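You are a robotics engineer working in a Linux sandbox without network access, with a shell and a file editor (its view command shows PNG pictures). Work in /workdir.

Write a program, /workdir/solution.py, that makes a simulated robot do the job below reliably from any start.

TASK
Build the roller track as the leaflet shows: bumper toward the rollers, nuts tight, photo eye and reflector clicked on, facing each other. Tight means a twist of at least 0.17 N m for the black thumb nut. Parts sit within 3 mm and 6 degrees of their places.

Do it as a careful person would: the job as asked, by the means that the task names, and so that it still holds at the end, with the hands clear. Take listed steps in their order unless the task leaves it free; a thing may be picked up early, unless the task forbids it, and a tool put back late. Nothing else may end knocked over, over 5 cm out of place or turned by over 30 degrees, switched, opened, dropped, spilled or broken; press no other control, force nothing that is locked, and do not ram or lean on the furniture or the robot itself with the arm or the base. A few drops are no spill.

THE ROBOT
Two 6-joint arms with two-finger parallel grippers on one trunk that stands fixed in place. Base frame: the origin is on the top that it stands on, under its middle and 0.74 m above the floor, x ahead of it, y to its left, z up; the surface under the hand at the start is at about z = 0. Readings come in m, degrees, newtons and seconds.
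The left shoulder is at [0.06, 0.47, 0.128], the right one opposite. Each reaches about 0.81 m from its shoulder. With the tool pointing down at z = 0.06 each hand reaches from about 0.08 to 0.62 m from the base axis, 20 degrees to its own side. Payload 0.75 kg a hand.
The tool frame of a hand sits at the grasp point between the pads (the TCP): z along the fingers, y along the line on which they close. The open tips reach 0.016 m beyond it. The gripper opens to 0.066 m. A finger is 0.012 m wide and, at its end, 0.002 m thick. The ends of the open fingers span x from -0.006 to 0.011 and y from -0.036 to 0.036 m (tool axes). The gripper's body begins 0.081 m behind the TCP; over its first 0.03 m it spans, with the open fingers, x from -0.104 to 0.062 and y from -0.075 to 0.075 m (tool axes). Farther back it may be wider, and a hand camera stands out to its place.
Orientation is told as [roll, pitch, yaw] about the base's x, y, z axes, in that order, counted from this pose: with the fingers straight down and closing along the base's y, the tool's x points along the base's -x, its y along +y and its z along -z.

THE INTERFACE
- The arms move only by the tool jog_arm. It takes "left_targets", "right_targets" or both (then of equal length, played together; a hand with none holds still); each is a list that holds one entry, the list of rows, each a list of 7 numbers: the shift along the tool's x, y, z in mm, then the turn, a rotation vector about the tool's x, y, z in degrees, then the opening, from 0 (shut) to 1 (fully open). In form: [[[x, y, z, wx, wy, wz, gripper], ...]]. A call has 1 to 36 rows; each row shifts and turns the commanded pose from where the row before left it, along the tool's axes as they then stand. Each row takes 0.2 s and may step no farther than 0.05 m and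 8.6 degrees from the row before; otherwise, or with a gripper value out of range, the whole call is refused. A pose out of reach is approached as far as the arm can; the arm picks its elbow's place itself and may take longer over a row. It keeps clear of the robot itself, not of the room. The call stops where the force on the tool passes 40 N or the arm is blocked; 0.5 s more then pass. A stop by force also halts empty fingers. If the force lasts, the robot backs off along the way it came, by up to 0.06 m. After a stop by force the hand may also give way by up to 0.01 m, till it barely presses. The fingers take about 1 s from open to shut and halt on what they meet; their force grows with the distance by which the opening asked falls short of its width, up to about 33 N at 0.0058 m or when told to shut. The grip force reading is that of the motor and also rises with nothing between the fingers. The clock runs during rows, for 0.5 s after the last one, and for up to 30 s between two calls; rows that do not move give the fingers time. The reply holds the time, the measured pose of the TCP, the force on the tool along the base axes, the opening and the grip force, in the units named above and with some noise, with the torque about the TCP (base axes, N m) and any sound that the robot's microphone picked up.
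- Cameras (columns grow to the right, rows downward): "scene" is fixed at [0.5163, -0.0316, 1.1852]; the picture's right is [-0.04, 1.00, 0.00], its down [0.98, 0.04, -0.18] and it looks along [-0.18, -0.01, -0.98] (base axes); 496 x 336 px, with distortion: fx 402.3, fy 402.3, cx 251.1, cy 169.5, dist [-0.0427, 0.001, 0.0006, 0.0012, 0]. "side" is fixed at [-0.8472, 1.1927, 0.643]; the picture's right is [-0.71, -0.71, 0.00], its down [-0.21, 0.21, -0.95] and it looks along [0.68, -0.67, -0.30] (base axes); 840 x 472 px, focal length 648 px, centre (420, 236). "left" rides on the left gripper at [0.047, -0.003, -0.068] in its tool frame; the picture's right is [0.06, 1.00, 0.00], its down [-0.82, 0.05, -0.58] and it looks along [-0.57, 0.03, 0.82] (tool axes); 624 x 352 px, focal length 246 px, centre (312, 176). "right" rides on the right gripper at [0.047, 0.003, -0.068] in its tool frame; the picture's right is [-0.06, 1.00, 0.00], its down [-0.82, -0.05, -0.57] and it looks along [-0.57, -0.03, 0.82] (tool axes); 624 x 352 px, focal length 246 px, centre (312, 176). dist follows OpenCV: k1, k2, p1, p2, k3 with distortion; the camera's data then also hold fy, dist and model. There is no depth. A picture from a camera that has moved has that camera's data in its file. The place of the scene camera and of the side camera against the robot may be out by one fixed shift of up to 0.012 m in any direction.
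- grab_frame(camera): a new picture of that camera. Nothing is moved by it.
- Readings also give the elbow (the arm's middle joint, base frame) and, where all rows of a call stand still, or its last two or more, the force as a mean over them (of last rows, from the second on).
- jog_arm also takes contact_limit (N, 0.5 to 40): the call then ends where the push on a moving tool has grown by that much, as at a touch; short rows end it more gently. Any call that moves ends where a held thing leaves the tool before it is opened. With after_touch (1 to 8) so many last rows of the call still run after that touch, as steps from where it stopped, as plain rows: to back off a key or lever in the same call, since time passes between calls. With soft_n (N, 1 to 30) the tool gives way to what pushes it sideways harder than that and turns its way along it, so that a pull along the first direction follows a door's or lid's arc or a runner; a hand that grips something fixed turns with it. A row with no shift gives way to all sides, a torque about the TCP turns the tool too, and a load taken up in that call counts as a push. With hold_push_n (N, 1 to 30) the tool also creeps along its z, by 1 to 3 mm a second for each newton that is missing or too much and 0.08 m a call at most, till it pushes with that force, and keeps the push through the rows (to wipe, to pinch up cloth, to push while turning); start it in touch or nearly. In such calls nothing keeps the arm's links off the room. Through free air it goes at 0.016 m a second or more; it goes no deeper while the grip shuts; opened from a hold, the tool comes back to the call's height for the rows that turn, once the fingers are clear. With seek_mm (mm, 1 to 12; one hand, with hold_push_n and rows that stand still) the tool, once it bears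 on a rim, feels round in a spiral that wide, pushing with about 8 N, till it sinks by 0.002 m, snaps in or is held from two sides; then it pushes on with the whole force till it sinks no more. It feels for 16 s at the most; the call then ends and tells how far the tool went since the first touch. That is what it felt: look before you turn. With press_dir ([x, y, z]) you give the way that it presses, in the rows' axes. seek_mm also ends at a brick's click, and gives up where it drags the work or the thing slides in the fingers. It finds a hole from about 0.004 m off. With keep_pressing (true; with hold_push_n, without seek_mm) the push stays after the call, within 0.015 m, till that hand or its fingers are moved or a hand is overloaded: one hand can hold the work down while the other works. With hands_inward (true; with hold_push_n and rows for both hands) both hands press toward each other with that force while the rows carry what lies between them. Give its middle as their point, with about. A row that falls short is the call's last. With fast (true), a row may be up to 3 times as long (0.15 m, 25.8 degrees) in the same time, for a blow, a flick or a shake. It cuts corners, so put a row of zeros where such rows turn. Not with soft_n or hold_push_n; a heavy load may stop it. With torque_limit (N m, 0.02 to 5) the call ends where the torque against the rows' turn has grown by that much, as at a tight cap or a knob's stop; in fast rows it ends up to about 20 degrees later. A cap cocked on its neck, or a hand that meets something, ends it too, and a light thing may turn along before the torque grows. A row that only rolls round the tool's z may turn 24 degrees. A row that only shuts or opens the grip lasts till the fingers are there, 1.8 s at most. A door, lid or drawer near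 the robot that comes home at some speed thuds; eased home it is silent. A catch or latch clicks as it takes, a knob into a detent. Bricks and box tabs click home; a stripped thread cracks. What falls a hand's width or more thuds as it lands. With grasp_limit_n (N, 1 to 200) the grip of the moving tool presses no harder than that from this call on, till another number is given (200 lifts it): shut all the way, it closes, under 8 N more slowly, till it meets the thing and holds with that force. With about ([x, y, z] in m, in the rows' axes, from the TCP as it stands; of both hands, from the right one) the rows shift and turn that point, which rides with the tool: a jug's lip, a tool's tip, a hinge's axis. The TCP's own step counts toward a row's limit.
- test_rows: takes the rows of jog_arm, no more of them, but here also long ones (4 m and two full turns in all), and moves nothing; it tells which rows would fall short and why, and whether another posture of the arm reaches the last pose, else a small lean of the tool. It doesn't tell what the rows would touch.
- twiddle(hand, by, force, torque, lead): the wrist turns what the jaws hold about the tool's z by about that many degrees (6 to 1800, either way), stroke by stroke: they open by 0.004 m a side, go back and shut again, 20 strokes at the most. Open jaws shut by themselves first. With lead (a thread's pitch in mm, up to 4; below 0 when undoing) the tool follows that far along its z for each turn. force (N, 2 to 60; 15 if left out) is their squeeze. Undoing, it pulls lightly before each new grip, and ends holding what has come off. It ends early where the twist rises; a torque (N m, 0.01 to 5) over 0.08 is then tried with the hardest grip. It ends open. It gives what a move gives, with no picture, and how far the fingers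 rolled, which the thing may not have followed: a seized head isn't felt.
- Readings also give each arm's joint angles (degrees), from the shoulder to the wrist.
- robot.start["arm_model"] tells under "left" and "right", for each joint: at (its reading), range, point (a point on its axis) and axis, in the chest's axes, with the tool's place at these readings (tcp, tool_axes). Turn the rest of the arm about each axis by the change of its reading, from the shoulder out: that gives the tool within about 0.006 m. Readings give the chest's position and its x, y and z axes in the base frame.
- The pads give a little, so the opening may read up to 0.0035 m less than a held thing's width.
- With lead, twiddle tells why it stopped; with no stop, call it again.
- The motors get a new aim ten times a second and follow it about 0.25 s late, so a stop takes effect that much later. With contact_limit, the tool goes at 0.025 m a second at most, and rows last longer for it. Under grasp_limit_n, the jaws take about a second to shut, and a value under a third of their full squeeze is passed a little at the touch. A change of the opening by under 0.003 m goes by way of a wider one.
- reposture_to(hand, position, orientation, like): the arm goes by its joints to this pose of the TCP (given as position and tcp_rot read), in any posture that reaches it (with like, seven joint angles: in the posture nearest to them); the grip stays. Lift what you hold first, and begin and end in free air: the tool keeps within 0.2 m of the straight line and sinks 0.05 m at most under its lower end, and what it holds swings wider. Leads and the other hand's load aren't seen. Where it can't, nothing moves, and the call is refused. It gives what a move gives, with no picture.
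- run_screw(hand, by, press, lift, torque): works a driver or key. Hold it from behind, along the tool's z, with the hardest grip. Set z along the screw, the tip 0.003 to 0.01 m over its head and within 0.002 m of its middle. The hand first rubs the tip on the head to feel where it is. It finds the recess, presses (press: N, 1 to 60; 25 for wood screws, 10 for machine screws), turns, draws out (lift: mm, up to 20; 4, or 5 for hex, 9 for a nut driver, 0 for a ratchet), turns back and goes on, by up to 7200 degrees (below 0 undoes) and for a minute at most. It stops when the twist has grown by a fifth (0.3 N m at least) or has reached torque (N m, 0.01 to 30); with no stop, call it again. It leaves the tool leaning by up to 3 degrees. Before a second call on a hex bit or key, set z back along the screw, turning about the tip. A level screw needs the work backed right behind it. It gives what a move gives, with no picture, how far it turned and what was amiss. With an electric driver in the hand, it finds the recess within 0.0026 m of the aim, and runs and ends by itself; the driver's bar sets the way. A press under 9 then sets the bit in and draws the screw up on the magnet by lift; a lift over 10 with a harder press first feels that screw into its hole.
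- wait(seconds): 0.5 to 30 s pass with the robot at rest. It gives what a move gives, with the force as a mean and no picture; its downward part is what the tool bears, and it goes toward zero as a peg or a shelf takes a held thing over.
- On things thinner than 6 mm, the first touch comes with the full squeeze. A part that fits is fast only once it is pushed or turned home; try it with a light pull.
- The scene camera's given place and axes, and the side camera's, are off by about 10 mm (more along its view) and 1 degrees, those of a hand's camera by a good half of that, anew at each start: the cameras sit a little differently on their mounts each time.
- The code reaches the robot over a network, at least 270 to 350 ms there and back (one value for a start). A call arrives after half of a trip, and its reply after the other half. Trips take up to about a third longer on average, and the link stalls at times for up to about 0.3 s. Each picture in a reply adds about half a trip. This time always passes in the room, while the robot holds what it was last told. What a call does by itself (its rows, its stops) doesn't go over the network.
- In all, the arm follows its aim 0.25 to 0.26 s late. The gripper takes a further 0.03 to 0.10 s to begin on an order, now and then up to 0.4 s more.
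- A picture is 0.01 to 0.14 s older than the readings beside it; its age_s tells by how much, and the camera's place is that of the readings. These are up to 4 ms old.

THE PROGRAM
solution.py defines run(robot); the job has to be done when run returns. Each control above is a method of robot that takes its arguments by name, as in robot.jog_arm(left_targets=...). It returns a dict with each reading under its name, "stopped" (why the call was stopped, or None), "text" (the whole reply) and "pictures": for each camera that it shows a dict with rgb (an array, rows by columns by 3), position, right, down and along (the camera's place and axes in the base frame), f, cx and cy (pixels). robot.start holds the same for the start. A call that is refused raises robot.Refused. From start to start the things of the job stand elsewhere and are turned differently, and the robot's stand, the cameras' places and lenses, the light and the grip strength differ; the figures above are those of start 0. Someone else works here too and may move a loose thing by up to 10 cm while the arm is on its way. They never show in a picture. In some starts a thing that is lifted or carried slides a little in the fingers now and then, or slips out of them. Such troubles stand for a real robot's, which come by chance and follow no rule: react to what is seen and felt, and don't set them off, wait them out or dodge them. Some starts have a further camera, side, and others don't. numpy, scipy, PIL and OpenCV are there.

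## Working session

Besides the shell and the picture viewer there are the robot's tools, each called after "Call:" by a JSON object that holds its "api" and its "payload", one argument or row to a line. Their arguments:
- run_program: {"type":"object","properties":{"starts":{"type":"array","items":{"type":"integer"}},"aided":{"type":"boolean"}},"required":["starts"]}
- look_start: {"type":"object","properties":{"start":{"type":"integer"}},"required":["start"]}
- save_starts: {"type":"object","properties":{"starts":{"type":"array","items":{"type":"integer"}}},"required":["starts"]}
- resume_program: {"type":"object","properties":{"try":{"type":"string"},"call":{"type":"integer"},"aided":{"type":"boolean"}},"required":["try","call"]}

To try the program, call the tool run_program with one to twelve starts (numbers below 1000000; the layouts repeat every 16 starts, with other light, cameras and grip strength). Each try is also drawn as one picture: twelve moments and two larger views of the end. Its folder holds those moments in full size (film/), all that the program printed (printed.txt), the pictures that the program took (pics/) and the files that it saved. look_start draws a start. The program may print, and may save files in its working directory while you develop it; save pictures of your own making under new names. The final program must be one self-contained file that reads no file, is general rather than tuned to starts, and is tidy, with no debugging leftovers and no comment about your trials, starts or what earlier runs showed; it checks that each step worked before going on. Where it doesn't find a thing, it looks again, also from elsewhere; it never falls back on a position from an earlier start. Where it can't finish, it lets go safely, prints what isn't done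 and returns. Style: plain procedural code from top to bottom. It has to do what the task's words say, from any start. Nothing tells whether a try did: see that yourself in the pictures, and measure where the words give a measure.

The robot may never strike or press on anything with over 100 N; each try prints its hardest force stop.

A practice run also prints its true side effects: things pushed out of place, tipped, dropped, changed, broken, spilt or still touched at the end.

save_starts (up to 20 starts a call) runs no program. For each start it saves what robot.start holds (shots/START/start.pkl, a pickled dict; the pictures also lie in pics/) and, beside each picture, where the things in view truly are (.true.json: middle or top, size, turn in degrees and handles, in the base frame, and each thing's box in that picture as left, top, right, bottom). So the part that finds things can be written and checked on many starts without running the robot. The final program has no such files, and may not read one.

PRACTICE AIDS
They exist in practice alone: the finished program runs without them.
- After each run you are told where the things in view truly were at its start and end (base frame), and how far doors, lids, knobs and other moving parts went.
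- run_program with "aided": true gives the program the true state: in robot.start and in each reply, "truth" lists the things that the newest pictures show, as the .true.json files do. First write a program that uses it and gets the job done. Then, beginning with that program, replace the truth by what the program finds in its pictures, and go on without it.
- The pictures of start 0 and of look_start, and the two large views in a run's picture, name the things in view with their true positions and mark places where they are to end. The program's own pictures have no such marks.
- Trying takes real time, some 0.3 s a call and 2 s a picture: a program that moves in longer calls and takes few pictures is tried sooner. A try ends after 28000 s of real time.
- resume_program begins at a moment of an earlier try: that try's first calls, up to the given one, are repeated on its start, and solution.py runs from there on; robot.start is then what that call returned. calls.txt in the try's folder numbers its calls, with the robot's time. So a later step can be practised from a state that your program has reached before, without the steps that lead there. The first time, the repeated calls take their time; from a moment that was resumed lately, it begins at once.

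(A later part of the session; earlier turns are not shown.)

```bash
cd /workdir && cat src/e_plan.py
```

```text
# ---------------------------------------------------------------- the parts, and how to hold them

def grips(points, closings, approach, turns, depth, width, fee=0.0, end=0):
    """Tool poses in a part's frame, each with the width held and a cost. The fingertips reach depth beyond the point.

    It costs more if one of the part's ends, at x = +-end, is out of the camera's view.
    """
    out = []
    for point in points:
        for closing in closings:
            for turn in turns:
                along = carry(spin(closing, turn), approach(closing))
                T = frame(np.cross(closing, along), along, point) @ pose((-3.2, 0, depth - 16))
                blind = carry(inv(T), np.outer((-end, end), X))[:, 0].max() > 40
                out.append((T, width, fee + 0.6 * (min(abs(turn), 90) / 45) ** 2 + (point[0] / 60) ** 2 + 1.5 * (end > 0 and blind)))
    return out


def kind(shape, count, handles, twins, entry, span, faint=0.36):
    """Twins are the turns that leave a part as it was. It starts to go in, at x = +-span, when it is entry above its place.

    A picture shows the part if more than the share faint of its outline is found.
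    """
    points = cloud(shape)
    poses, widths, fees = (np.array(column) for column in zip(*handles))
    return dict(shape=shape, count=count, cloud=points, middle=(points.min(0) + points.max(0)) / 2, twins=np.array(twins),
                grips=poses, widths=widths, fees=fees, entry=entry, keys=np.outer((-span, span), X), small=span == 0, faint=faint)


def bar_grips(height, depth, thickness):
    stations, leans = (0, -35, 35, -70, 70), np.arange(-45, 46, 7.5)
    return (grips([(x, 0, height) for x in stations], (Y, -Y), lambda closing: -Z, leans, depth, 14)
            + grips([(x, 0, thickness - height) for x in stations], (Y, -Y), lambda closing: Z, leans, depth, 14)
            + grips([(x, 0, thickness / 2) for x in stations], (Z, -Z), lambda closing: Y, leans, 2.5, thickness)
            + grips([(x, 0, thickness / 2) for x in stations], (Z, -Z), lambda closing: -Y, leans, 2.5, thickness))


def head_grips(across, along):
    leans = range(-180, 180, 10)
    return (grips([(0, 0, 21)], (Y, -Y), lambda closing: -Z, leans, 4, across)
            + grips([(0, 0, 21)], (X, -X), lambda closing: -Z, leans, 4, along, 0.5))


ROUND = range(0, 360, 15)
HALF_TURN = [np.eye(4), spin(Z, 180)]
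ROLLER_GRIPS = grips([(x, 0, 0) for x in (0, -20, 20, -28, 28)], [carry(spin(X, a), Y) for a in ROUND],
                     lambda closing: np.cross(X, closing), range(-45, 46, 15), 4.5, 20, end=55)
STOP_GRIPS = (grips([(x, 3, 41) for x in (0, -18, 18, -32, 32)], (Y, -Y), lambda closing: -Z, np.arange(-45, 46, 7.5), 6, 12)
              + grips([(x, 0, 26) for x in (0, -25, 25, -50, 50)], (Z, -Z), lambda closing: -Y, range(-30, 31, 15), 1.5, 52)
              + grips([(x, 0, 26) for x in (0, -25, 25, -50, 50)], (Z, -Z), lambda closing: Y, range(-30, 31, 15), 1.5, 52))
ROLLER_TWINS = [flip @ spin(X, a) for flip in HALF_TURN for a in ROUND]
KINDS = {
    'strip': kind(STRIP, 2, bar_grips(11, 6, 20), HALF_TURN, 48, 105),
    'steel roller': kind(ROLLER, 6, ROLLER_GRIPS, ROLLER_TWINS, 11, 65, 0.14),
    'orange roller': kind(ROLLER, 2, ROLLER_GRIPS, ROLLER_TWINS, 11, 65, 0.22),
    'end stop': kind(STOP, 1, STOP_GRIPS, [np.eye(4)], 33, 68),
    'rail': kind(RAIL, 2, bar_grips(8, 4.5, 12), HALF_TURN, 28, 105),
    'nut': kind(NUT, 4, grips([(0, 0, 8.5)], [carry(spin(Z, a), Y) for a in ROUND], lambda closing: -Z, range(-180, 180, 10), 4.5, 23.2),
                [spin(Z, a) for a in ROUND], 16, 0),
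    'photo eye': kind(EYE, 1, head_grips(25.4, 25), [np.eye(4)], 9, 0),
    'reflector': kind(REFLECTOR, 1, head_grips(29.2, 17), [np.eye(4)], 9, 0)}
CLICKING = ('photo eye', 'reflector')
BED_CLOUD = cloud(BED)


def where(thing):
    """The pose of a thing, which is kept in the frame of what bears it: a hand, the bed or the table."""
    base = tool(thing['on']) if thing['on'] in HANDS else world['bed'] if thing['on'] == 'bed' else np.eye(4)
    return base @ thing['pose']


def hand_over(thing, bearer):
    T = where(thing)
    thing.update(on=bearer, pose=np.eye(4))
    thing['pose'] = inv(where(thing)) @ T


def solids_of(thing):
    return moved(dict(KINDS[thing['kind']]['shape'], edges=[], tubes=[]), where(thing))['solids']


def middle(thing):
    return carry(where(thing), KINDS[thing['kind']]['middle'])


def fixtures():
    """Points on what stands tall: the leaflet, the wall behind it, the camera's pole and the feet of the arms."""
    rod = moved(cylinder(0, 0, 24, 0, 450), pose(90 * Z, -15 * Y))
    feet = [cylinder(x, y, radius, 0, top) for x, y, _ in SHOULDER.values() for radius, top in ((105, 15), (65, 130))]
    wall = moved(join(LEAFLET, block((172, 173), (-750, 750), (0, 480)), block((20, 170), (-150, 150), (0, 20))), world['leaflet'])
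    return np.vstack([cloud(join(rod, cylinder(0, 0, 50, 0, 50), cylinder(0, 0, 38, 50, 105), *feet), 8), cloud(wall, 12)])


def obstacles(but=None):
    things = [carry(where(t), KINDS[t['kind']]['cloud']) for t in world['things'] if t is not but and t['on'] not in HANDS]
    return np.vstack([world['fixtures'], carry(world['bed'], BED_CLOUD), *things])


@functools.cache
def gripper(width, opening):
    """The solids of a hand whose fingers move between the width and the opening."""
    swept = zip(fingers(width)['solids'], fingers(opening)['solids'])
    return join(BODY, *(solid(np.vstack([a[0], b[0]])) for a, b in swept))['solids']


def clearance(T, solids, points, floor=0.0):
    """How far the solids, at T, stay from the points and from the floor, up to 20 mm."""
    least, local = 20.0, carry(inv(T), points)
    for corners, planes in solids:
        near = local[(local[:, 2] > corners[:, 2].min() - 20) & (local[:, 2] < corners[:, 2].max() + 20)]
        near = near[((near > corners.min(0) - 20) & (near < corners.max(0) + 20)).all(1)]
        least = min(least, 2 * (carry(T, corners)[:, 2].min() - floor), (near @ planes[:, :3].T + planes[:, 3]).max(1).min(initial=20))
    return least


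def crowding(T, width, points, floor):
    """The cost of standing at T with the fingers around something this wide, and the best opening for it."""
    points = points[norm(points - carry(T, -70 * Z)) < 210]
    best = (-np.inf, width)
    for gap in (8, 5, 3.5, 2):
        if gap > best[0]:
            best = max(best, (min(gap, clearance(T, gripper(width, width + 2 * gap), points, floor)), width + 2 * gap))
    return (np.inf if best[0] < -3 else (max(0, 6 - best[0]) / 3) ** 2), best[1]


def effort(hand, T, rise):
    """The cost of working at T and this far above it, for one pose or many. It counts a steep view as best."""
    slant = np.degrees(np.arccos(-T[..., 2, :3] @ MOUNT[hand][:3, 2]))
    lean = np.degrees(np.arccos(np.clip(-T[..., 2, 2], -1, 1)))
    cost = np.maximum(strain(hand, T), strain(hand, shifted(T, rise * Z))) * 2 + (np.maximum(0, slant - 50) / 15) ** 2
    return np.where(lean > 56, np.inf, cost + 0.3 * (lean / 45) ** 2)


def plan_place(hand, thing, grip, width, goal, points, bound=np.inf):
    """The best of the twin poses at a goal for a thing in this grip: its cost, the thing's pose and the opening."""
    twins = goal @ KINDS[thing['kind']]['twins']
    costs, best = effort(hand, twins @ grip, KINDS[thing['kind']]['entry'] + 10), (bound, None, None)
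    for k in np.argsort(costs)[:12]:
        if costs[k] < best[0]:
            cost, opening = crowding(twins[k] @ grip, width, points, 0)
            best = min(best, (costs[k] + cost, twins[k], opening), key=lambda way: way[0])
    return best


def takings(thing, hand):
    """The cost of each grip on a thing as it lies, without regard to what is around it. A held thing has only the one."""
    its = KINDS[thing['kind']]
    if thing['on'] in HANDS:
        return np.where((np.arange(len(its['fees'])) == thing['k']) & (hand == thing['on']), 0, np.inf)
    return its['fees'] + effort(hand, where(thing) @ its['grips'], 45)


def puttings(thing, hand, goal):
    its = KINDS[thing['kind']]
    return effort(hand, (goal @ its['twins'])[:, None] @ its['grips'], its['entry'] + 10).min(0)


def hold(thing, hand, k, points):
    """One grip on a thing, with what it costs to get the fingers there."""
    its, T = KINDS[thing['kind']], where(thing)
    cost, opening = crowding(T @ its['grips'][k], its['widths'][k], points, carry(T, its['cloud'])[:, 2].min())
    cost += max(0, 8 - clearance(T @ its['grips'][k] @ pose(-35 * Z), BODY['solids'], world['fixtures'])) / 2
    return dict(cost=cost, thing=thing, hand=hand, k=k, grip=its['grips'][k], width=its['widths'][k], opening=opening)


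def plan_move(thing, goal, bound=25.0):
    """The best hand and grip for taking a thing straight to a goal, or None."""
    points, ways, best = obstacles(thing), [], None
    for hand in HANDS:
        taking = takings(thing, hand)
        ways += [(cost, taking[k], hand, k) for k, cost in enumerate(taking + puttings(thing, hand, goal))]
    for least, taking, hand, k in sorted(ways)[:150]:
        if least < bound - 0.05:
            way = hold(thing, hand, k, points)
            if least + way['cost'] < bound:
                putting, end, _ = plan_place(hand, thing, way['grip'], way['width'], goal, points, bound - taking - way['cost'])
                if end is not None:
                    bound = taking + way['cost'] + putting
                    best = dict(way, cost=bound)
    return best


@functools.cache
def gripper_cloud(width):
    return cloud(dict(solids=gripper(width, width + 20)), 7)


def plan_meeting(its, left, right):
    """The cost, and a part's pose in the air, for holding it in these two grips at once."""
    a, b = its['grips'][[left, right]]
    room = clearance(inv(a) @ b, gripper(its['widths'][right], its['widths'][right] + 20), gripper_cloud(its['widths'][left]), -np.inf)
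    between = frame(carry(a, -100 * Z) - carry(b, -100 * Z), -a[:3, 2] - b[:3, 2], (a[:3, 3] + b[:3, 3]) / 2)
    spots = np.array([pose((290, 0, 170), yaw * Z) for yaw in (90, 60, 120, 30, 150)]) @ inv(between)
    costs = 2 * strain('left', spots @ a) + 2 * strain('right', spots @ b) + 0.1 * np.arange(5)
    return (np.inf if room < 10 else costs.min() + (20 - room) / 5), spots[costs.argmin()]


def plan_handover(thing, goal, bound=25.0):
    """The best way to a goal with a change of hands in the air, or None."""
    its, points, best = KINDS[thing['kind']], obstacles(thing), None
    tips, bodies = its['grips'][:, :3, 3], (its['grips'] @ [0, 0, -100, 1])[:, :3]
    apart = (norm(tips[:, None] - tips) > 30) & (norm(bodies[:, None] - bodies) > 135) & (its['grips'][:, :3, 2] @ its['grips'][:, :3, 2].T > -0.5)
    for giver, taker in (HANDS, HANDS[::-1]):
        taking, putting = takings(thing, giver), its['fees'] + puttings(thing, taker, goal)
        first = functools.cache(lambda k: hold(thing, giver, k, points))
        last = functools.cache(lambda k: plan_place(taker, thing, its['grips'][k], its['widths'][k], goal, points)[0] + its['fees'][k])
        least = np.where(apart, taking[:, None] + putting, np.inf)
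        for a, b in zip(*np.unravel_index(np.argsort(least, None)[:2000], least.shape)):
            if least[a, b] < bound and taking[a] + first(a)['cost'] + last(b) < bound:
                cost, spot = plan_meeting(its, *((a, b) if giver == 'left' else (b, a)))
                cost += taking[a] + first(a)['cost'] + last(b)
                if cost < bound:
                    bound, best = cost, dict(first(a), cost=cost, meeting=spot, then=dict(hold(thing, taker, b, points), opening=its['widths'][b] + 20))
    return best


def free_spots(thing):
    """Poses on the bare table, with room around them, in which a thing can rest."""
    its, points = KINDS[thing['kind']], obstacles(thing)
    room = 2 * cv2.distanceTransform((world['bare'] & ~covered(points[points[:, 2] < 150])).astype(np.uint8), cv2.DIST_L2, 3)
    grid = np.dstack([*np.mgrid[100:500:30, -420:421:30], np.zeros((14, 29))]).reshape(-1, 3)
    grid = grid[np.argsort(np.maximum(*(norm(grid - SHOULDER[hand]) for hand in HANDS)))]
    spots = []
    for rest in (spin(Z, a) @ face for a in range(0, 360, 30) for face in FACES + [spin(Y, -90)] * its['small']):
        T = rest @ pose(-its['middle'])
        T = shifted(T, -carry(T, its['cloud'])[:, 2].min() * Z)
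        rooms = room[cells(grid[:, None] + carry(T, its['cloud'][::7]))].min(1)
        spots += [shifted(T, point) for point in grid[rooms > 25][:12]]
    return spots


def plan_relay(thing, goal, bound=25.0):
    """The best way to a goal for a thing that is put down on the way and taken anew, or None."""
    its, ranked, best = KINDS[thing['kind']], [], None
    taking = np.array([takings(thing, hand) for hand in HANDS])
    putting = np.array([its['fees'] + puttings(thing, hand, goal) for hand in HANDS])
    for spot in free_spots(thing):
        there = np.array([effort(hand, spot @ its['grips'], 45) for hand in HANDS])
        fee = 1 + 3 * (spot[2, 2] < 0.9)
        ranked.append((fee + (taking + there).min() + (there + putting).min(), fee, spot))
    for least, fee, spot in sorted(ranked, key=lambda way: way[0])[:25]:
        first = least < bound - 0.3 and plan_move(thing, spot, bound - fee)
        last = first and plan_move(dict(thing, on='table', pose=spot), goal, bound - fee - first['cost'])
        if last:
            bound = fee + first['cost'] + last['cost']
            best = dict(first, cost=bound, spot=spot)
    return best


def plan(things, goal):
    """The best way of getting one of the things to a goal: straight, from hand to hand, or by way of the table."""
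    best = dict(cost=25.0)
    for planner, fee in ((plan_move, 0), (plan_handover, 2), (plan_relay, 3)):
        for thing in things:
            if best['cost'] > 2 * fee and not (planner is plan_handover and KINDS[thing['kind']]['small']):
                way = planner(thing, goal, best['cost'] - fee)
                best = dict(way, cost=way['cost'] + fee) if way else best
    if 'thing' not in best:
        raise Setback(f"no grip suits the {things[0]['kind']}")
    return best


def places():
    """What the leaflet puts where, step by step, in the bed's frame."""
    return [[('strip', pose((0, y, 18.1))) for y in (-65, 65)],
            [('orange roller' if k > 5 else 'steel roller', pose((35 * (k - 3.5), 0, 30.1), 90 * Z)) for k in range(8)],
            [('end stop', pose((161.9, 0, 9.4), 90 * Z))],
            [('rail', pose((0, y, 38.1))) for y in (-65, 65)],
            [('nut', pose((x, y, 50.1))) for x in (-105, 105) for y in (-65, 65)],
            [('photo eye', pose((42, -97, 36.7), 90 * Z)), ('reflector', pose((42, 97, 36.7), -90 * Z))]]
```

```bash
cd /workdir && cat src/g_find.py
```

```text
# ---------------------------------------------------------------- finding things

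CELLS = np.dstack([*np.mgrid[-100:760:2, -650:650:2], np.full((430, 650), 18)]).astype(np.float32)
ANY = (-9, 9)
COLOURS = dict(table=((-0.4, -0.1), (0.11, 0.35), (-0.6, 0.5)), white=((-0.15, 0.2), (-0.2, 0.12), (0.15, 9)), steel=((-0.2, 0.2), (-0.2, 0.15), (-0.4, 9)),
               teal=((-9, -0.12), (-9, 0.1), (-0.5, 9)), orange=((0.35, 9), (-9, -0.3), ANY), yellow=((-0.1, 0.4), (-9, -0.35), ANY),
               red=((0.3, 9), (-0.3, 9), ANY), blue=(ANY, (0.33, 9), ANY), black=((-0.2, 0.2), (-0.2, 0.16), (-9, -0.05)))
FACES = [spin(X, a) for a in (0, 90, 180, 270)]
BOXES = [spin(Z, a) @ face for a in range(0, 360, 30) for face in FACES + [spin(Y, 90), spin(Y, -90)]]
# Of each part: its colours, and then what it may look like from above: colour (None for dark), length, width, ways to rest.
LOOKS = {
    'rail': (['teal'], ('teal', 285, 14, FACES[:2])),
    'strip': (['steel'], ('white', 285, 16, FACES)),
    'end stop': (['yellow', 'black'], ('yellow', 136, 14, HALF_TURN), ('yellow', 136, 50, [a @ b for a in HALF_TURN for b in FACES[1::2]])),
    'orange roller': (['orange'], ('orange', 108, 20, FACES[:1])),
    'steel roller': (['steel'], ('white', 112, 14, FACES[:1])),
    'photo eye': (['blue', 'red'], ('blue', 24, 24, BOXES)),
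    'nut': (['black'], (None, 6, 6, FACES[::2]), (None, 22, 22, FACES[::2] + [spin(Z, a) @ FACES[1] for a in range(0, 360, 30)])),
    'reflector': (['black', 'red'], ('red', 20, 20, BOXES), (None, 26, 26, BOXES))}


def on_plane(pic, pixels, height):
    """Where the rays through these pixels meet a level plane."""
    rays = np.c_[(pixels - pic['centre']) / pic['f'], np.ones(len(pixels))] @ pic['pose'][:3, :3].T
    eye = pic['pose'][:3, 3]
    return eye + rays * (height - eye[2]) / np.minimum(rays[:, 2:], -0.05)


def patches(pic, value, levels, height):
    """The patches in which a value passes each level, as seen on a level plane: pose (x along the patch), length and width."""
    for level in levels:
        for contour in cv2.findContours((value > level).astype(np.uint8), cv2.RETR_LIST, cv2.CHAIN_APPROX_SIMPLE)[0]:
            if cv2.contourArea(contour, True) < -4:
                (x, y), (a, b), turn = cv2.minAreaRect(on_plane(pic, contour[:, 0], height)[:, :2].astype(np.float32))
                if -80 < x < 720 and abs(y) < 680:
                    yield pose((x, y, height), (turn + 90 * (b > a)) * Z), max(a, b), min(a, b)


def level(T):
    return pose(T[:3, 3] * [1, 1, 0], heading(T[:3, 0]) * Z)


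def on_table(pic, T):
    """A pose from a far camera, slid along the line of sight until it stands on the table."""
    sight = T[:3, 3] - pic['pose'][:3, 3]
    return level(shifted(T, -sight * T[2, 3] / sight[2]))


def spot_bed(pic):
    """Poses of the bed that suit a picture, best first. Its two long sides are bright."""
    bright = cv2.GaussianBlur(pic['rgb'][..., 1].astype(np.float32), (0, 0), 0.7)
    lines = np.array([[(x, y, 18) for x in range(-135, 136, 10)] for y in (-65, 65, -40, 40, -88, 88)])
    guesses = []
    for T, length, width in patches(pic, bright, np.percentile(bright, 99.7) * np.array([0.55, 0.7, 0.85]), 18):
        if 100 < length < 380 and width < 60:
            for x in np.arange(-10, 11) * 10:
                for y in (-65, 65):
                    guess = T @ pose((x, y, -18))
                    shades = sample(bright, project(pic, carry(inv(pic['pose']) @ guess, lines))).mean(1)
                    guesses.append((shades[:2].min() + shades[:2].mean() - 2 * shades[2:].max(), guess))
    chosen = []
    for _, guess in sorted(guesses, key=lambda pair: -pair[0]):
        if len(chosen) < 3 and all(norm(guess[:3, 3] - T[:3, 3]) > 35 for T in chosen):
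            chosen.append(guess)
    fits = [hunt(pic, built(), T @ flip, np.diag([12, 5, 10, 1, 1, 2])) for T in chosen for flip in HALF_TURN]
    return sorted(fits, key=lambda fit: -fit['match'])


def spot_leaflet(pic):
    fits = [hunt(pic, LEAFLET, pose((x, y, 0)), np.diag([20, 30, 5, 1, 1, 2])) for x in (440, 480, 520, 560, 600) for y in (-45, 45)]
    return max(fits, key=lambda fit: fit['match'])


def look_at(hand, target, distance, aside=0):
    """A steep picture of a place, facing it from about this many degrees aside of the shoulder, or None if there is no room."""
    sight = carry(MOUNT[hand], distance * unit([0, -0.1, 1]))
    facing = heading(target - SHOULDER[hand]) + aside
    turns, pitches = np.mgrid[-160:161:20, -25:36:15].reshape(2, -1)
    poses = np.array([pose(target, (facing + turn) * Z) @ pose(turn=(180 + pitch) * Y) @ pose(-sight) for turn, pitch in zip(turns, pitches)])
    costs = strain(hand, poses) + ((pitches - 28) / 30) ** 2 + (turns / 70) ** 2
    for k in np.argsort(costs):
        if costs[k] < 9 and clearance(poses[k], gripper(0, 66), world['fixtures']) >= 20:
            park(other(hand))
            travel(hand, poses[k], None if held(hand) else 66)
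            return look(hand)
    return None


def scene():
    return prepare(world['robot'].grab_frame(camera='scene')['pictures']['scene'])


def find_bed(hand):
    """Finds the bed in the scene picture, and then exactly in a hand's picture. Gives how far the two differ."""
    for each in HANDS:
        park(each)
    far = scene()
    for rough in (on_table(far, fit['pose'])[:3, 3] for fit in spot_bed(far)[:3]):
        for aside in (0, 60, -60):
            pic = look_at(hand, rough, 270, aside)
            for fit in spot_bed(pic)[:1] if pic else ():
                world['bed'] = level(fit['pose'])
                world['doubt'][30:, 30:] += np.diag([15, 15, 4]) ** 2
                if fit['match'] > 0.4 and sight_bed(pic) > 0.4:
                    return world['bed'][:3, 3] - rough
    raise Setback('the bed is not to be seen')


def calibrate():
    """Learns the cameras' mounts, the places of the leaflet and the bed, and how the arms' readings err."""
    pictures = world['robot'].start['pictures']
    far = prepare(pictures['scene'])
    world['leaflet'] = on_table(far, spot_leaflet(far)['pose'])
    world['fixtures'] = fixtures()
    for hand in HANDS:
        if find_mount(hand, prepare(pictures[hand])) < 0.7:
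            park(hand)
            find_mount(hand, look(hand))
    shift = find_bed('right')
    for hand, side in (('right', -1), ('left', 1)):
        pics = (look_at(hand, world['bed'][:3, 3] + (x, 40 * side, 0), 230, aside * side) for x, aside in ((0, 10), (50, -60), (-40, 80)))
        if sum(sight_bed(pic) > 0.4 for pic in pics if pic) < 2:
            raise Setback(f'the {hand} camera does not make out the bed')
    world['leaflet'] = shifted(world['leaflet'], shift)
    world['fixtures'] = fixtures()


def survey(aside):
    """Pictures of the whole table."""
    spots = [(290, 110), (110, 80), (50, 270), (170, 210), (230, 330), (270, 540), (400, 370), (510, 540), (570, 340), (440, 160)]
    pics = []
    for hand, side in (('left', 1), ('right', -1)):
        for x, y in spots:
            pic = look_at(hand, np.array([x, y * side, 0]), 290, aside * side)
            if pic:
                if abs(y) < 150:
                    sight_bed(pic)
                pics.append(pic)
    return pics


def tints(pic):
    """For each pixel: redness, blueness and brightness, judged by the table's blue, and the way to the fingers or the rim."""
    if 'tints' not in pic:
        red, green, blue = np.log(cv2.GaussianBlur(pic['rgb'], (0, 0), 0.6).astype(np.float32) + 8).transpose(2, 0, 1)
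        tint = np.dstack([red - green, blue - green, green])
        v, u = np.mgrid[:green.shape[0]:4, :green.shape[1]:4]
        rays = np.c_[(np.c_[u.ravel(), v.ravel()] - pic['centre']) / pic['f'], np.ones(u.size)]
        free = ~hidden(np.zeros(3), 300 * rays, pic['fingers'], 1.5).reshape(u.shape)
        table = tint[::4, ::4][free]
        table = table[(table[:, 1] - table[:, 0] > 0.25) & (table[:, 1] > 0.1)]
        table = np.median(table, axis=0) - [-0.24, 0.21, 0] if len(table) > 200 else [0, 0, 4.8]
        free = cv2.distanceTransform(np.pad(free, 1).astype(np.uint8), cv2.DIST_L2, 3)[1:-1, 1:-1]
        pic['tints'] = np.dstack([tint - table, cv2.resize(4 * free - 4, green.shape[::-1])]).astype(np.float32)
    return pic['tints']


def suits(colour, tint):
    """How well tints suit a colour, from 0 to 1. Each of the three has a range, with soft ends."""
    low, high = np.array(COLOURS[colour]).T
    return (np.minimum(tint[..., :3] - low, high - tint[..., :3]) / [0.15, 0.12, 0.3] + 0.5).clip(0, 1).min(-1)


def plan_view(pics):
    """The table's tints from above, each cell from the pictures that see it most steeply."""
    total, weights = 0, 1e-30
    for pic in pics:
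        seen = carry(inv(pic['pose']), CELLS)
        tint = sample(tints(pic), project(pic, seen))
        weight = (tint[..., 3:].clip(0, 12) / 12) ** 2 * (seen[..., 2:] > 0) * ((pic['pose'][2, 3] - 18) / norm(seen)[..., None]) ** 40
        total, weights = total + tint[..., :3] * weight, weights + weight
    return (total / weights).astype(np.float32)


def cells(points):
    index = ((points[..., :2] - CELLS[0, 0, :2]) / 2).round().astype(int).clip(0, np.array(CELLS.shape[:2]) - 1)
    return index[..., 0], index[..., 1]


def covered(points):
    """The cells of the plan view that lie under these points, or nearly."""
    mask = np.zeros(CELLS.shape[:2], np.uint8)
    mask[cells(points)] = 1
    return cv2.dilate(mask, np.ones((5, 5))) > 0


def peaks(value, length, width, taken):
    """The oblongs of this size in which a value of the plan view stands out from all sides: by how much, and their poses."""
    half = int(length / 4) + 8
    around = np.dstack(np.mgrid[-half:half + 1, -half:half + 1]) * 2
    turns, zones = np.linspace(0, 180, int(length / width * 3.3) if length > width else 1, endpoint=False), []
    for turn in turns:
        along, across = (around @ spin(Z, turn)[:2, :2]).transpose(2, 0, 1)
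        outs = np.array([along - length / 2, -along - length / 2, across - width / 2, -across - width / 2])
        out = outs.max(0) - 6 * (length > 50) * (outs.argmax(0) < 2)
        areas = np.array([(0.5 - outs.max(0) / 2).clip(0, 1), *((out > 1.5) & (out < 4 + width / 4) & (outs.argmax(0) == k) for k in range(4))])
        zones.append(areas / areas.sum((1, 2), keepdims=True))
    scores = [cv2.filter2D(value, -1, zone[0] - np.tensordot([0.1, 0.1, 0.4, 0.4], zone[1:], 1)) for zone in zones]
    best, turn, found = np.max(scores, axis=0) * ~taken, np.argmax(scores, axis=0), []
    padded = np.pad(value, half, 'edge')
    while len(found) < 60 and best.max() > 0.08:
        i, j = np.unravel_index(best.argmax(), best.shape)
        means = (zones[turn[i, j]] * padded[i:i + 2 * half + 1, j:j + 2 * half + 1]).sum((1, 2))
        T = pose(CELLS[i, j] * [1, 1, 0], turns[turn[i, j]] * Z)
        found.append((means[0] - (means[1:].max() + np.sort(means[1:])[-2]) / 2, T))
        corners = carry(T, np.array([(-1, -1, 0), (-1, 1, 0), (1, 1, 0), (1, -1, 0)]) * (length / 2 + 8, width / 2 + 8, 0))
        cv2.fillConvexPoly(best, ((corners - CELLS[0, 0])[:, 1::-1] / 2).round().astype(np.int32), 0)
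    return sorted(found, key=lambda peak: -peak[0])


def best_views(pics, points):
    """The pictures that show these points, the clearest first."""
    sizes = []
    for pic in pics:
        seen = carry(inv(pic['pose']), points)
        sizes.append(np.mean((sample_points(tints(pic), project(pic, seen))[:, 3] > 2) * (seen[:, 2] > 0)) * (300 / norm(seen.mean(0))) ** 3)
    return [pics[k] for k in np.argsort(sizes)[::-1] if sizes[k] > 0.2 * max(sizes)]


@functools.cache
def painted(name):
    """Points on a part for each of its colours. The second colour is that of its last solid."""
    solids = KINDS[name]['shape']['solids']
    clouds = [cloud(dict(solids=some), 2) for some in ([solids[:-1], solids[-1:]] if len(LOOKS[name][0]) > 1 else [solids])]
    return [points[np.random.default_rng(0).choice(len(points), 150)] for points in clouds]


def colouring(name, T, pics):
    """How well the pictures bear out the colours of a part at T."""
    solids, votes = moved(dict(KINDS[name]['shape'], edges=[], tubes=[]), T)['solids'], []
    for colour, points in zip(LOOKS[name][0], painted(name)):
        points, agree = carry(T, points), []
        for pic in pics:
            tint = sample_points(tints(pic), project(pic, carry(inv(pic['pose']), points)))
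            agree.extend(suits(colour, tint[(tint[:, 3] > 0) & ~hidden(pic['pose'][:3, 3], points, solids, -0.3)]))
        votes.append((np.sum(agree) + 3) / (len(agree) + 10))
    return np.mean(votes)


def on_shine(pic, T, spread):
    """Draws a steel roller's pose onto the bright line that runs down its middle, and narrows the spread to suit."""
    across = unit(np.cross(carry(inv(T), pic['pose'][:3, 3]), X))
    xs, ways = np.mgrid[-46:47:4, -12:12.1:0.5]
    tint = sample(tints(pic), project(pic, carry(inv(pic['pose']) @ T, xs[..., None] * X + ways[..., None] * across)))
    shine = np.maximum(0, tint[..., 2] - tint[..., 2].max(1, keepdims=True) + 0.2) ** 2
    shown = (tint[..., 3].min(1) > 0) & (np.ptp(tint[..., 2], axis=1) > 0.3) & (shine[:, [0, -1]].max(1) == 0)
    if shown.sum() < 8:
        return T, spread
    halves = np.array_split(np.c_[xs[:, 0], (shine * ways).sum(1) / shine.sum(1)][shown], 2)
    xs, ways = np.array([np.median(half, axis=0) for half in halves]).T
    J = np.array([np.r_[across, np.radians(np.cross(x * X, across))] for x in xs])
    told = J.T @ np.linalg.inv([[1.7, 1.5], [1.5, 1.7]])
    doubt = np.linalg.inv(np.linalg.inv(spread @ spread.T) + told @ J)
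    return T @ step(doubt @ told @ ways), np.linalg.cholesky(doubt)


def examine(name, T, spread, pics, witnesses):
    """Fits a part to one picture after another. Gives how well its edges and colours suit them, and its pose."""
    matches, counts = [], []
    for pic in pics if name == 'steel roller' else ():
        T, spread = on_shine(pic, T, spread)
    for pic in pics:
        fit = track(pic, KINDS[name]['shape'], T, spread, pic['blocking'], 2)
        matches.append(fit['match'])
        counts.append(fit['count'] + 0.1)
        if fit['match'] > 0.3:
            left = np.linalg.inv(np.linalg.inv(spread @ spread.T) + fit['told'])
            T, spread = fit['pose'], np.linalg.cholesky(left + np.diag([1, 1, 1, 0.4, 0.4, 0.4]) ** 2)
    return np.average(matches, weights=counts) * (0.3 + 0.7 * colouring(name, T, witnesses)), T


def over_bed(point):
    return (np.abs(carry(inv(world['bed']), point)[:2]) < (175, 80)).all()


def recognise(name, spot, rests, pics):
    """The most likely pose of a part that rests in one of these ways at a spot, and how likely it is."""
    its, guesses = KINDS[name], []
    on_bed = over_bed(spot[:3, 3])
    floor, doubt = (25, 15) if on_bed else (4, 4)
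    pics = best_views(pics, carry(spot, its['cloud'][::11] - its['middle'] + (floor + 10) * Z))[:4]
    for rest in rests if pics else ():
        T = spot @ rest @ pose(-its['middle'])
        T = shifted(T, (floor - carry(T, its['cloud'])[:, 2].min()) * Z)
        spread = loose(T, its['middle'], np.array([5, 5, doubt]), np.array([2, 2, 12 if its['small'] else 2]) * (1 + on_bed))
        guesses.append(examine(name, T, spread, pics[:1], pics))
    guesses = [T for _, T in sorted(guesses, key=lambda guess: -guess[0])[:4]]
    fits = [examine(name, T, loose(T, its['middle'], np.array([2.5, 2.5, doubt]), 6 if its['small'] else 2), pics + pics[:1], pics) for T in guesses]
    return max(fits, key=lambda fit: fit[0], default=(0, spot))


def missing(name):
    return KINDS[name]['count'] - sum(thing['kind'] == name for thing in world['things'])


def overlaps(thing, others):
    """Whether a thing's middle lies within one of the others."""
    for each in others:
        its = KINDS[each['kind']]
        if (np.abs(carry(inv(where(each)), middle(thing)) - its['middle']) < np.ptp(its['cloud'], axis=0) / 2 + 3).all():
            return True
    return False


def take_stock(pics):
    """Adds the parts that the pictures show and that are not known yet, the long ones first."""
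    plan = plan_view(pics)
    at_leaflet = carry(inv(world['leaflet']), CELLS)
    blue = cv2.erode((suits('table', plan) > 0.5).astype(np.uint8), np.ones((7, 7)))
    world['bare'] = world['bare'] | (blue > 0)
    barred = ((at_leaflet[..., 0] > -8) & (np.abs(at_leaflet[..., 1]) < 222)) | ((CELLS[..., 0] < 50) & (np.abs(CELLS[..., 1]) < 55))
    barred |= norm((np.abs(CELLS) - SHOULDER['left'])[..., :2]) < 100
    if blue.any():
        barred |= cv2.fillConvexPoly(np.ones_like(blue), cv2.convexHull(cv2.findNonZero(blue)), 0) > 0
    taken = barred | covered(carry(world['bed'], BED_CLOUD[(BED_CLOUD[:, 2] > 12) | (np.abs(BED_CLOUD[:, 1]) > 76)]))
    for name in filter(missing, LOOKS):
        lying, fits = [thing for thing in world['things'] if thing['on'] not in HANDS], []
        for thing in lying:
            taken |= covered(carry(where(thing), KINDS[thing['kind']]['cloud']))
        for pic in pics:
            pic['blocking'] = [part for thing in lying for part in solids_of(thing)]
        for colour, length, width, rests in LOOKS[name][1:]:
            value = suits(colour, plan) if colour else -plan[..., 1:].sum(-1).clip(-1.2, 0.3)
            for contrast, spot in peaks(value.astype(np.float32), length, width, taken)[:missing(name) + (3 if colour else 8)]:
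                if contrast > 0.05:
                    score, T = recognise(name, spot, rests, pics)
                    thing = dict(kind=name, on='table', pose=T)
                    misses = sum(kind == name and norm(middle(thing) - point) < 8 for kind, point in world['misses'])
                    fits.append(dict(thing, score=score * 0.7 ** misses * (1 if KINDS[name]['small'] else min(1, contrast / 0.4))))
        log('  stock', name, *(f"{t['score']:.2f}" for t in sorted(fits, key=lambda fit: -fit['score'])[:missing(name) + 2]))
        for thing in sorted(fits, key=lambda fit: -fit['score']):
            if missing(name) and thing['score'] > 0.85 * KINDS[name]['faint'] and not barred[cells(middle(thing))] and not overlaps(thing, world['things']):
                world['things'].append(thing)


def loose_parts(name):
    return [thing for thing in world['things'] if thing['kind'] == name and thing['on'] == 'table']


def search_table(name):
    """Looks for parts that are not known: around where one went missing, and if none of this kind turns up, everywhere."""
    if world['lost'] is not None:
        spot = world['lost'] * [1, 1, 0]
        hand = min(HANDS, key=lambda hand: norm(spot - SHOULDER[hand]))
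        take_stock(list(filter(None, (look_at(hand, spot, 290, aside) for aside in (0, 70, -70)))))
        world['lost'] = None
    if not loose_parts(name):
        world['things'] = [thing for thing in world['things'] if thing['on'] != 'table']
        world['surveys'] += 1
        take_stock(survey((0, 70, -70, 35)[world['surveys'] % 4]))
```

```bash
cd /workdir && cat src/h_work.py
```

```text
# ---------------------------------------------------------------- taking, handing over and putting down

def set_grip(hand, opening, **options):
    return play(hand, [arms[hand]['aim']], opening, **options)


def let_go(hand, opening):
    """Opens the fingers and draws them back."""
    set_grip(hand, opening)
    follow(hand, [tool(hand) @ pose(-25 * Z), within_reach(hand, shifted(tool(hand) @ pose(-35 * Z), 15 * Z))], mm=15)


def close_on(way):
    """From a little short of a grip, moves in and closes the fingers. Tells whether they hold the thing's width."""
    hand, thing = way['hand'], way['thing']
    grip = where(thing) @ way['grip']
    follow(hand, [grip @ pose(-35 * Z), grip @ pose(-19 * Z)], way['opening'], 15)
    hold_at(hand, grip @ pose(-19 * Z), min(1.5, (way['opening'] - way['width']) / 6), 2.5, 4, 16 * Z)
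    follow(hand, [grip], mm=8, free=False)
    if carry(tool(hand), 16 * Z)[2] > carry(grip, 16 * Z)[2] + 1.5:
        follow(hand, [shifted(grip, -1 * Z)], free=False)
    log('at grip', unstep(inv(grip) @ tool(hand)))
    set_grip(hand, 0, grasp_limit_n=200)
    log('closed', arms[hand]['opening'], way['width'])
    if not -4 < arms[hand]['opening'] - way['width'] < 2.5:
        let_go(hand, way['opening'])
        return False
    hand_over(thing, hand)
    thing.update(pose=shifted(thing['pose'], -(thing['pose'] @ way['grip'])[1, 3] * Y), width=way['width'], k=way['k'], match=0.7)
    return True


def look_again(hand, thing):
    """A second look, from elsewhere, at a thing that did not show where it should be."""
    pic = look_at(hand, middle(thing), 190, 40)
    if not (pic and observe(thing, pic, 5, 4)):
        world['misses'].append((thing['kind'], middle(thing)))
        lose(thing, 'is not where it was')


def take(way):
    """Picks a thing up as planned, after a close look at it and its neighbours."""
    hand, thing = way['hand'], way['thing']
    park(other(hand))
    views = [within_reach(hand, where(thing) @ way['grip'] @ pose((x, 0, z))) for x, z in ((25, -55), (0, -55), (25, -35), (0, -35), (-20, -45))]
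    view = max(views, key=lambda T: min(10, clearance(T, gripper(0, 56), obstacles())))
    travel(hand, view, 56)
    pic = look(hand)
    if not observe(thing, pic, 4, 2):
        look_again(hand, thing)
        travel(hand, view, 56)
        pic = look(hand)
        observe(thing, pic, 1.5, 1)
    for near in world['things']:
        if near is not thing and near['on'] == 'table' and norm(carry(where(near), KINDS[near['kind']]['cloud']) - view[:3, 3]).min() < 75:
            observe(near, pic, 3, 1.5)
    way = hold(thing, hand, way['k'], obstacles(thing))
    log('hold', way['cost'], way['opening'])
    if not np.isfinite(way['cost']):
        raise Setback(f"there is no room to grip the {thing['kind']}")
    thing['home'] = where(thing)
    if not close_on(way):
        raise Setback(f"the fingers missed the {thing['kind']}")
    follow(hand, [shifted(tool(hand), 15 * Z), within_reach(hand, shifted(tool(hand), 55 * Z))], mm=15)
    observe_held(thing, look(hand))


def pass_across(way):
    """Gives the held thing to the other hand."""
    giver, thing, then = way['hand'], way['thing'], way['then']
    taker = other(giver)
    park(taker)
    travel(giver, way['meeting'] @ inv(thing['pose']))
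    observe_held(thing, look(giver))
    travel(taker, where(thing) @ then['grip'] @ pose(-100 * Z), 56)
    follow(taker, [where(thing) @ then['grip'] @ pose(-45 * Z)], mm=25)
    pose_held = thing['pose']
    passed = observe(thing, look(taker), 4, 2) and close_on(then)
    if passed:
        let_go(giver, way['width'] + 20)
    empty = giver if passed else taker
    follow(empty, [tool(empty) @ pose(-50 * Z)])
    park(empty)
    if not passed:
        thing['pose'] = pose_held
        raise Setback(f"the other hand did not get the {thing['kind']}")
    observe_held(thing, look(taker))


def set_down(thing, spot):
    hand = thing['on']
    _, end, opening = plan_place(hand, thing, inv(thing['pose']), thing['width'], spot, obstacles())
    if end is None:
        raise Setback(f"the {thing['kind']} cannot be put down")
    travel(hand, shifted(end, 25 * Z) @ inv(thing['pose']))
    observe_held(thing, look(hand))
    follow(hand, [shifted(end, height * Z) @ inv(thing['pose']) for height in (15, -3)], mm=5, free=False)
    thing.update(on='table', pose=end)
    let_go(hand, opening)


def fetch(name, place):
    """Gets a part into a grip that suits its place. One that lies on the bed comes first."""
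    for _ in range(4):
        things = list(filter(None, map(held, HANDS)))
        if not things and (world['lost'] is not None or not loose_parts(name)):
            search_table(name)
        things = things or [t for t in loose_parts(name) if over_bed(middle(t))] or loose_parts(name)
        if not things:
            raise Setback(f'no {name} was found')
        way = plan(things, world['bed'] @ place)
        thing = way['thing']
        log('PLAN', name, way['hand'], way['cost'], 'then' in way, 'spot' in way, middle(thing), 'lean', angle((where(thing) @ way['grip'])[:3, 2], -Z), 'x', way['grip'][0, 3])
        if thing['on'] == 'table':
            take(way)
        if 'then' in way:
            pass_across(way)
        if 'spot' not in way:
            return thing
        set_down(thing, way['spot'])
    raise Setback(f'the {name} could not be brought into the right grip')


# ---------------------------------------------------------------- fitting

def above(thing, end, height, aside=(0, 0, 0)):
    """The tool's pose that holds a thing this high over its place on the bed."""
    return world['bed'] @ shifted(end, height * Z + aside) @ inv(thing['pose'])


def gaps(thing, end):
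    """How far a thing's two key points are from their places, in the bed's axes."""
    keys = KINDS[thing['kind']]['keys']
    return carry(inv(world['bed']) @ where(thing), keys) - carry(end, keys)


def unsettle_bed(mm):
    world['doubt'][30:, 30:] += np.diag([mm, mm, mm / 3]) ** 2


def sight_both(thing):
    """Matches a held thing and the bed to one picture. Tells whether the bed showed."""
    pic = look(thing['on'])
    observe_held(thing, pic)
    return sight_bed(pic) > 0.36


def bring_over(thing, end):
    """Carries a thing to above its place, by way of a pose from which the bed is in plain view."""
    hand, its = thing['on'], KINDS[thing['kind']]
    height = max(its['entry'] + 30, 80 - carry(end, its['cloud'])[:, 2].min())
    aside = unit(carry(inv(world['bed']), SHOULDER[hand]) - end[:3, 3]) * [30, 30, 0]
    park(other(hand))
    travel(hand, above(thing, end, height, aside))
    if not sight_both(thing):
        unsettle_bed(5)
        if not sight_both(thing):
            find_bed(other(hand))
            raise Setback('the bed is not where it was')
    follow(hand, [above(thing, end, height), above(thing, end, its['entry'] + 7)], mm=20)


def thread_in(thing, end):
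    """Lowers a thing until it has started into its place, with a small spiral if it comes to rest on a rim."""
    hand, its = thing['on'], KINDS[thing['kind']]
    entry = its['entry']
    spiral = [0.2 * t * np.array([np.cos(t), np.sin(t), 0]) for t in np.linspace(0, 6 * np.pi, 30)]
    for _ in range(3):
        sight_both(thing)
        ok = hold_at(hand, above(thing, end, entry + 4), 0.6, 2, 5, carry(thing['pose'], its['keys']))
        log('hover', ok, gaps(thing, end).ravel())
        for asides in ([], spiral):
            follow(hand, [above(thing, end, entry - 7, aside) for aside in asides + [0 * Z]], mm=4, free=False)
            sight_both(thing)
            log('wiggled' if asides else 'down', gaps(thing, end).ravel())
            if gaps(thing, end)[:, 2].max() < entry - 3:
                return
        unsettle_bed(1)
        follow(hand, [shifted(tool(hand), 10 * Z)], mm=5, free=False)
    raise Setback(f"the {thing['kind']} does not go in")


def clicked():
    return world['heard'].rfind('snap') > world['heard'].rfind('pop')


def push_home(thing, end):
    """Lowers a thing onto its seat. The photo eye and the reflector are pushed on until they are heard to snap."""
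    world['heard'] = ''
    for push in dict(nut=[-3]).get(thing['kind'], range(2, 15, 2) if thing['kind'] in CLICKING else [2]):
        follow(thing['on'], [above(thing, end, -push)], mm=5, free=False)
        log('seated', push, gaps(thing, end).ravel(), arms[thing['on']]['force'])
        if clicked():
            break


def sits(thing, place):
    """Whether a thing is at its place, or, if it is a nut, on its stud."""
    T = inv(world['bed']) @ where(thing)
    end = min(place @ KINDS[thing['kind']]['twins'], key=lambda end: norm(unstep(inv(end) @ T)[3:]))
    off, turn = gaps(thing, end), unstep(inv(end) @ T)[3:]
    log('result', off.ravel(), turn)
    if thing['kind'] == 'nut':
        return norm(off[0, :2]) < 2.5 and off[0, 2] < 9 and norm(turn[:2]) < 10
    return np.abs(off).max() < 2.5 and ('roller' in thing['kind'] or norm(turn) < 5)


def put(thing, place):
    """Fits a held thing, lets go of it and checks that it sits."""
    hand = thing['on']
    cost, end, opening = plan_place(hand, thing, inv(thing['pose']), thing['width'], world['bed'] @ place, obstacles())
    if end is None:
        set_down(thing, plan_away(thing))
        raise Setback(f"the {thing['kind']} has turned in the fingers")
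    end = inv(world['bed']) @ end
    log('place', cost, opening, 'lean', angle(above(thing, end, 0)[:3, 2], -Z))
    bring_over(thing, end)
    thread_in(thing, end)
    push_home(thing, end)
    thing.update(on='table', pose=world['bed'] @ shifted(end, 5 * (thing['kind'] == 'nut') * Z))
    let_go(hand, opening)
    pic = look(hand)
    unsettle_bed(0.5)
    hand_over(thing, 'bed')
    sight_bed(pic)
    hand_over(thing, 'table')
    if not observe(thing, pic, 1.5, 1) or not sits(thing, place):
        look_again(hand, thing)
        if not sits(thing, place):
            raise Setback(f"the {thing['kind']} does not sit in its place")
    if thing['kind'] in CLICKING and not clicked():
        raise Setback(f"the {thing['kind']} has not clicked on")
    thing.update(on='bed', pose=shifted(end, gaps(thing, end)[0, 2] * (thing['kind'] == 'nut') * Z))


# ---------------------------------------------------------------- tightening

def over_nut(hand, nut, roll, aside=0.0):
    """The pose with the fingertips at a nut's rim and the wrist at this roll. The tool leans only if it must, to reach."""
    T = pose(where(nut)[:3, 3] + 19.5 * Z, 180 * Y)
    short = within_reach(hand, T)[:3, 3] - T[:3, 3]
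    T = turned(T, np.degrees(np.cross(Z, short) / 212), carry(T, 12 * Z))
    return T @ spin(Z, roll - joints_for(hand, T)[5]) @ pose(-aside * X)


def plan_strokes(nut):
    """The hand that turns a nut best, and the wrist's rolls between which it stays clear of what stands near."""
    ways, rolls = [], np.arange(-150, 151, 10)
    for hand in HANDS:
        poses = [over_nut(hand, nut, roll) for roll in rolls]
        marks = ''.join(' o'[int(clearance(T, gripper(0, 66), world['fixtures']) > 12)] for T in poses)
        arc = max(marks.split(' '), key=len)
        cost = angle(poses[15][:3, 2], -Z) + min(strain(hand, poses[15]), 9) + 30 / (len(arc) + 0.1)
        ways.append((cost, hand, rolls[marks.index(arc)], rolls[marks.index(arc) + len(arc) - 1]))
    return min(ways)[1:]


def roll_wrist(hand, by, **options):
    count = int(abs(by) / 22) + 1
    return play(hand, [arms[hand]['aim'] @ spin(Z, by * (k + 1) / count) for k in range(count)], **options)


def nut_gap(hand, nut, place):
    """Looks how high a nut stands over its seat."""
    pic = look(hand)
    unsettle_bed(0.3)
    sight_bed(pic)
    seen = observe(nut, pic, 1.2, 1)
    log('NUT', seen, gaps(nut, place)[0])
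    gap = gaps(nut, place)[0, 2]
    nut['pose'] = shifted(place, max(gap, 0) * Z)
    if not seen:
        raise Setback('a nut is not to be seen on its stud')
    return gap


def tighten(nut, place):
    """Runs a nut down in long, light strokes, and then turns it with a hard grip until the twist has risen."""
    hand, first, last = plan_strokes(nut)
    log('STROKES', hand, first, last)
    park(other(hand))
    travel(hand, within_reach(hand, shifted(over_nut(hand, nut, first), 30 * Z)), 40)
    gap = nut_gap(hand, nut, place)
    for _ in range(3000 // max(last - first, 40)):
        if gap < 0.8:
            break
        hold_at(hand, over_nut(hand, nut, first), 0.7, 1.5, 5, 12 * Z)
        set_grip(hand, 0, grasp_limit_n=12)
        reply = roll_wrist(hand, last - first, torque_limit=0.12)
        log('ROLLED', reply[hand + '_moment'][2], arms[hand]['opening'], gaps(dict(nut, on=hand, pose=pose(19.5 * Z)), place)[0])
        set_grip(hand, 36)
        roll_wrist(hand, first - joints_for(hand, tool(hand))[5])
        gap = nut_gap(hand, nut, place)
        if reply['stopped']:
            break
    rolls, twists = np.linspace(*np.clip((first + last) / 2 + np.array([-60, 60]), first, last), 13), []
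    for _ in range(14):
        follow(hand, [over_nut(hand, nut, roll, 2) for roll in np.linspace(joints_for(hand, tool(hand))[5], rolls[0], 5)[1:]])
        hold_at(hand, over_nut(hand, nut, rolls[0], 2), 0.7, 1.5, 5, 12 * Z)
        set_grip(hand, 0, grasp_limit_n=200)
        reply = follow(hand, [over_nut(hand, nut, roll, 2) for roll in rolls[1:]], free=False, torque_limit=0.3)
        twists.append(reply[hand + '_moment'][2])
        log('HARD', twists[-1], bool(reply['stopped']), arms[hand]['opening'], arms[hand]['force'], gaps(dict(nut, on=hand, pose=pose((2, 0, 19.5))), place)[0])
        set_grip(hand, 36)
        gap = nut_gap(hand, nut, place)
        if gap < 1 and sum(twist > 0.2 for twist in twists) >= 2:
            break
    else:
        raise Setback('a nut does not come tight')
    reply = note(world['robot'].twiddle(hand=hand, by=90, force=15, torque=0.3, lead=1))
    lose_aim(hand)
    log('TWIDDLE', reply['stopped'], gaps(dict(nut, on=hand, pose=pose((2, 0, 19.5))), place)[0])
    let_go(hand, 40)
    nut_gap(hand, nut, place)


# ---------------------------------------------------------------- the job

def draw_back():
    """After a setback: opens empty fingers a little, and lifts the hands out of the work."""
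    unsettle_bed(1.5)
    for hand in sorted(HANDS, key=lambda hand: held(hand) is not None):
        if not held(hand):
            set_grip(hand, max(arms[hand]['opening'] + 6, 66 * arms[hand]['grip']))
        if tool(hand)[2, 3] < 120:
            follow(hand, [shifted(tool(hand), 20 * Z), within_reach(hand, shifted(tool(hand), (130 - tool(hand)[2, 3]) * Z))], mm=12)


def persist(what, action, *arguments):
    """Does a step, and takes it up again after a setback. Tells whether it got done."""
    for attempt in range(8):
        try:
            if attempt:
                draw_back()
            action(*arguments)
            return True
        except (Setback, world['robot'].Refused) as why:
            print(f'{what}: {why}')
    return False


def install(name, place):
    put(fetch(name, place), place)


def make_tight(place):
    tighten(min((t for t in world['things'] if t['kind'] == 'nut'), key=lambda nut: norm(gaps(nut, place)[0])), place)


def plan_away(thing):
    """A free spot at which a held thing can be put down."""
    points, spots = obstacles(), [thing['home']] + sorted(free_spots(thing), key=lambda spot: -spot[2, 2])
    return next((spot for spot in spots if plan_place(thing['on'], thing, inv(thing['pose']), thing['width'], spot, points, 9)[1] is not None), spots[0])


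def stand_clear():
    for thing in list(filter(None, map(held, HANDS))):
        set_down(thing, plan_away(thing))
    for hand in HANDS:
        park(hand)


def run(robot):
    begin(robot)
    steps = [('find the bed', calibrate)]
    undone = [] if persist(*steps.pop()) else ['everything, as the bed was not found']
    for group in places() if not undone else ():
        hand = 'right' if 'roller' in group[0][0] else 'left'
        group.sort(key=lambda part: -norm((world['bed'] @ part[1])[:3, 3] - SHOULDER[hand]))
        steps += [(f'fit the {name}', install, name, place) for name, place in group]
        steps += [('tighten the nut', make_tight, place) for name, place in group if name == 'nut']
    while steps and persist(*steps[0]):
        steps.pop(0)
    undone += [what for what, *_ in steps]
    persist('take the hands away', stand_clear)
    print('Not done: ' + '; '.join(undone) if undone else 'The roller track is built.')
```

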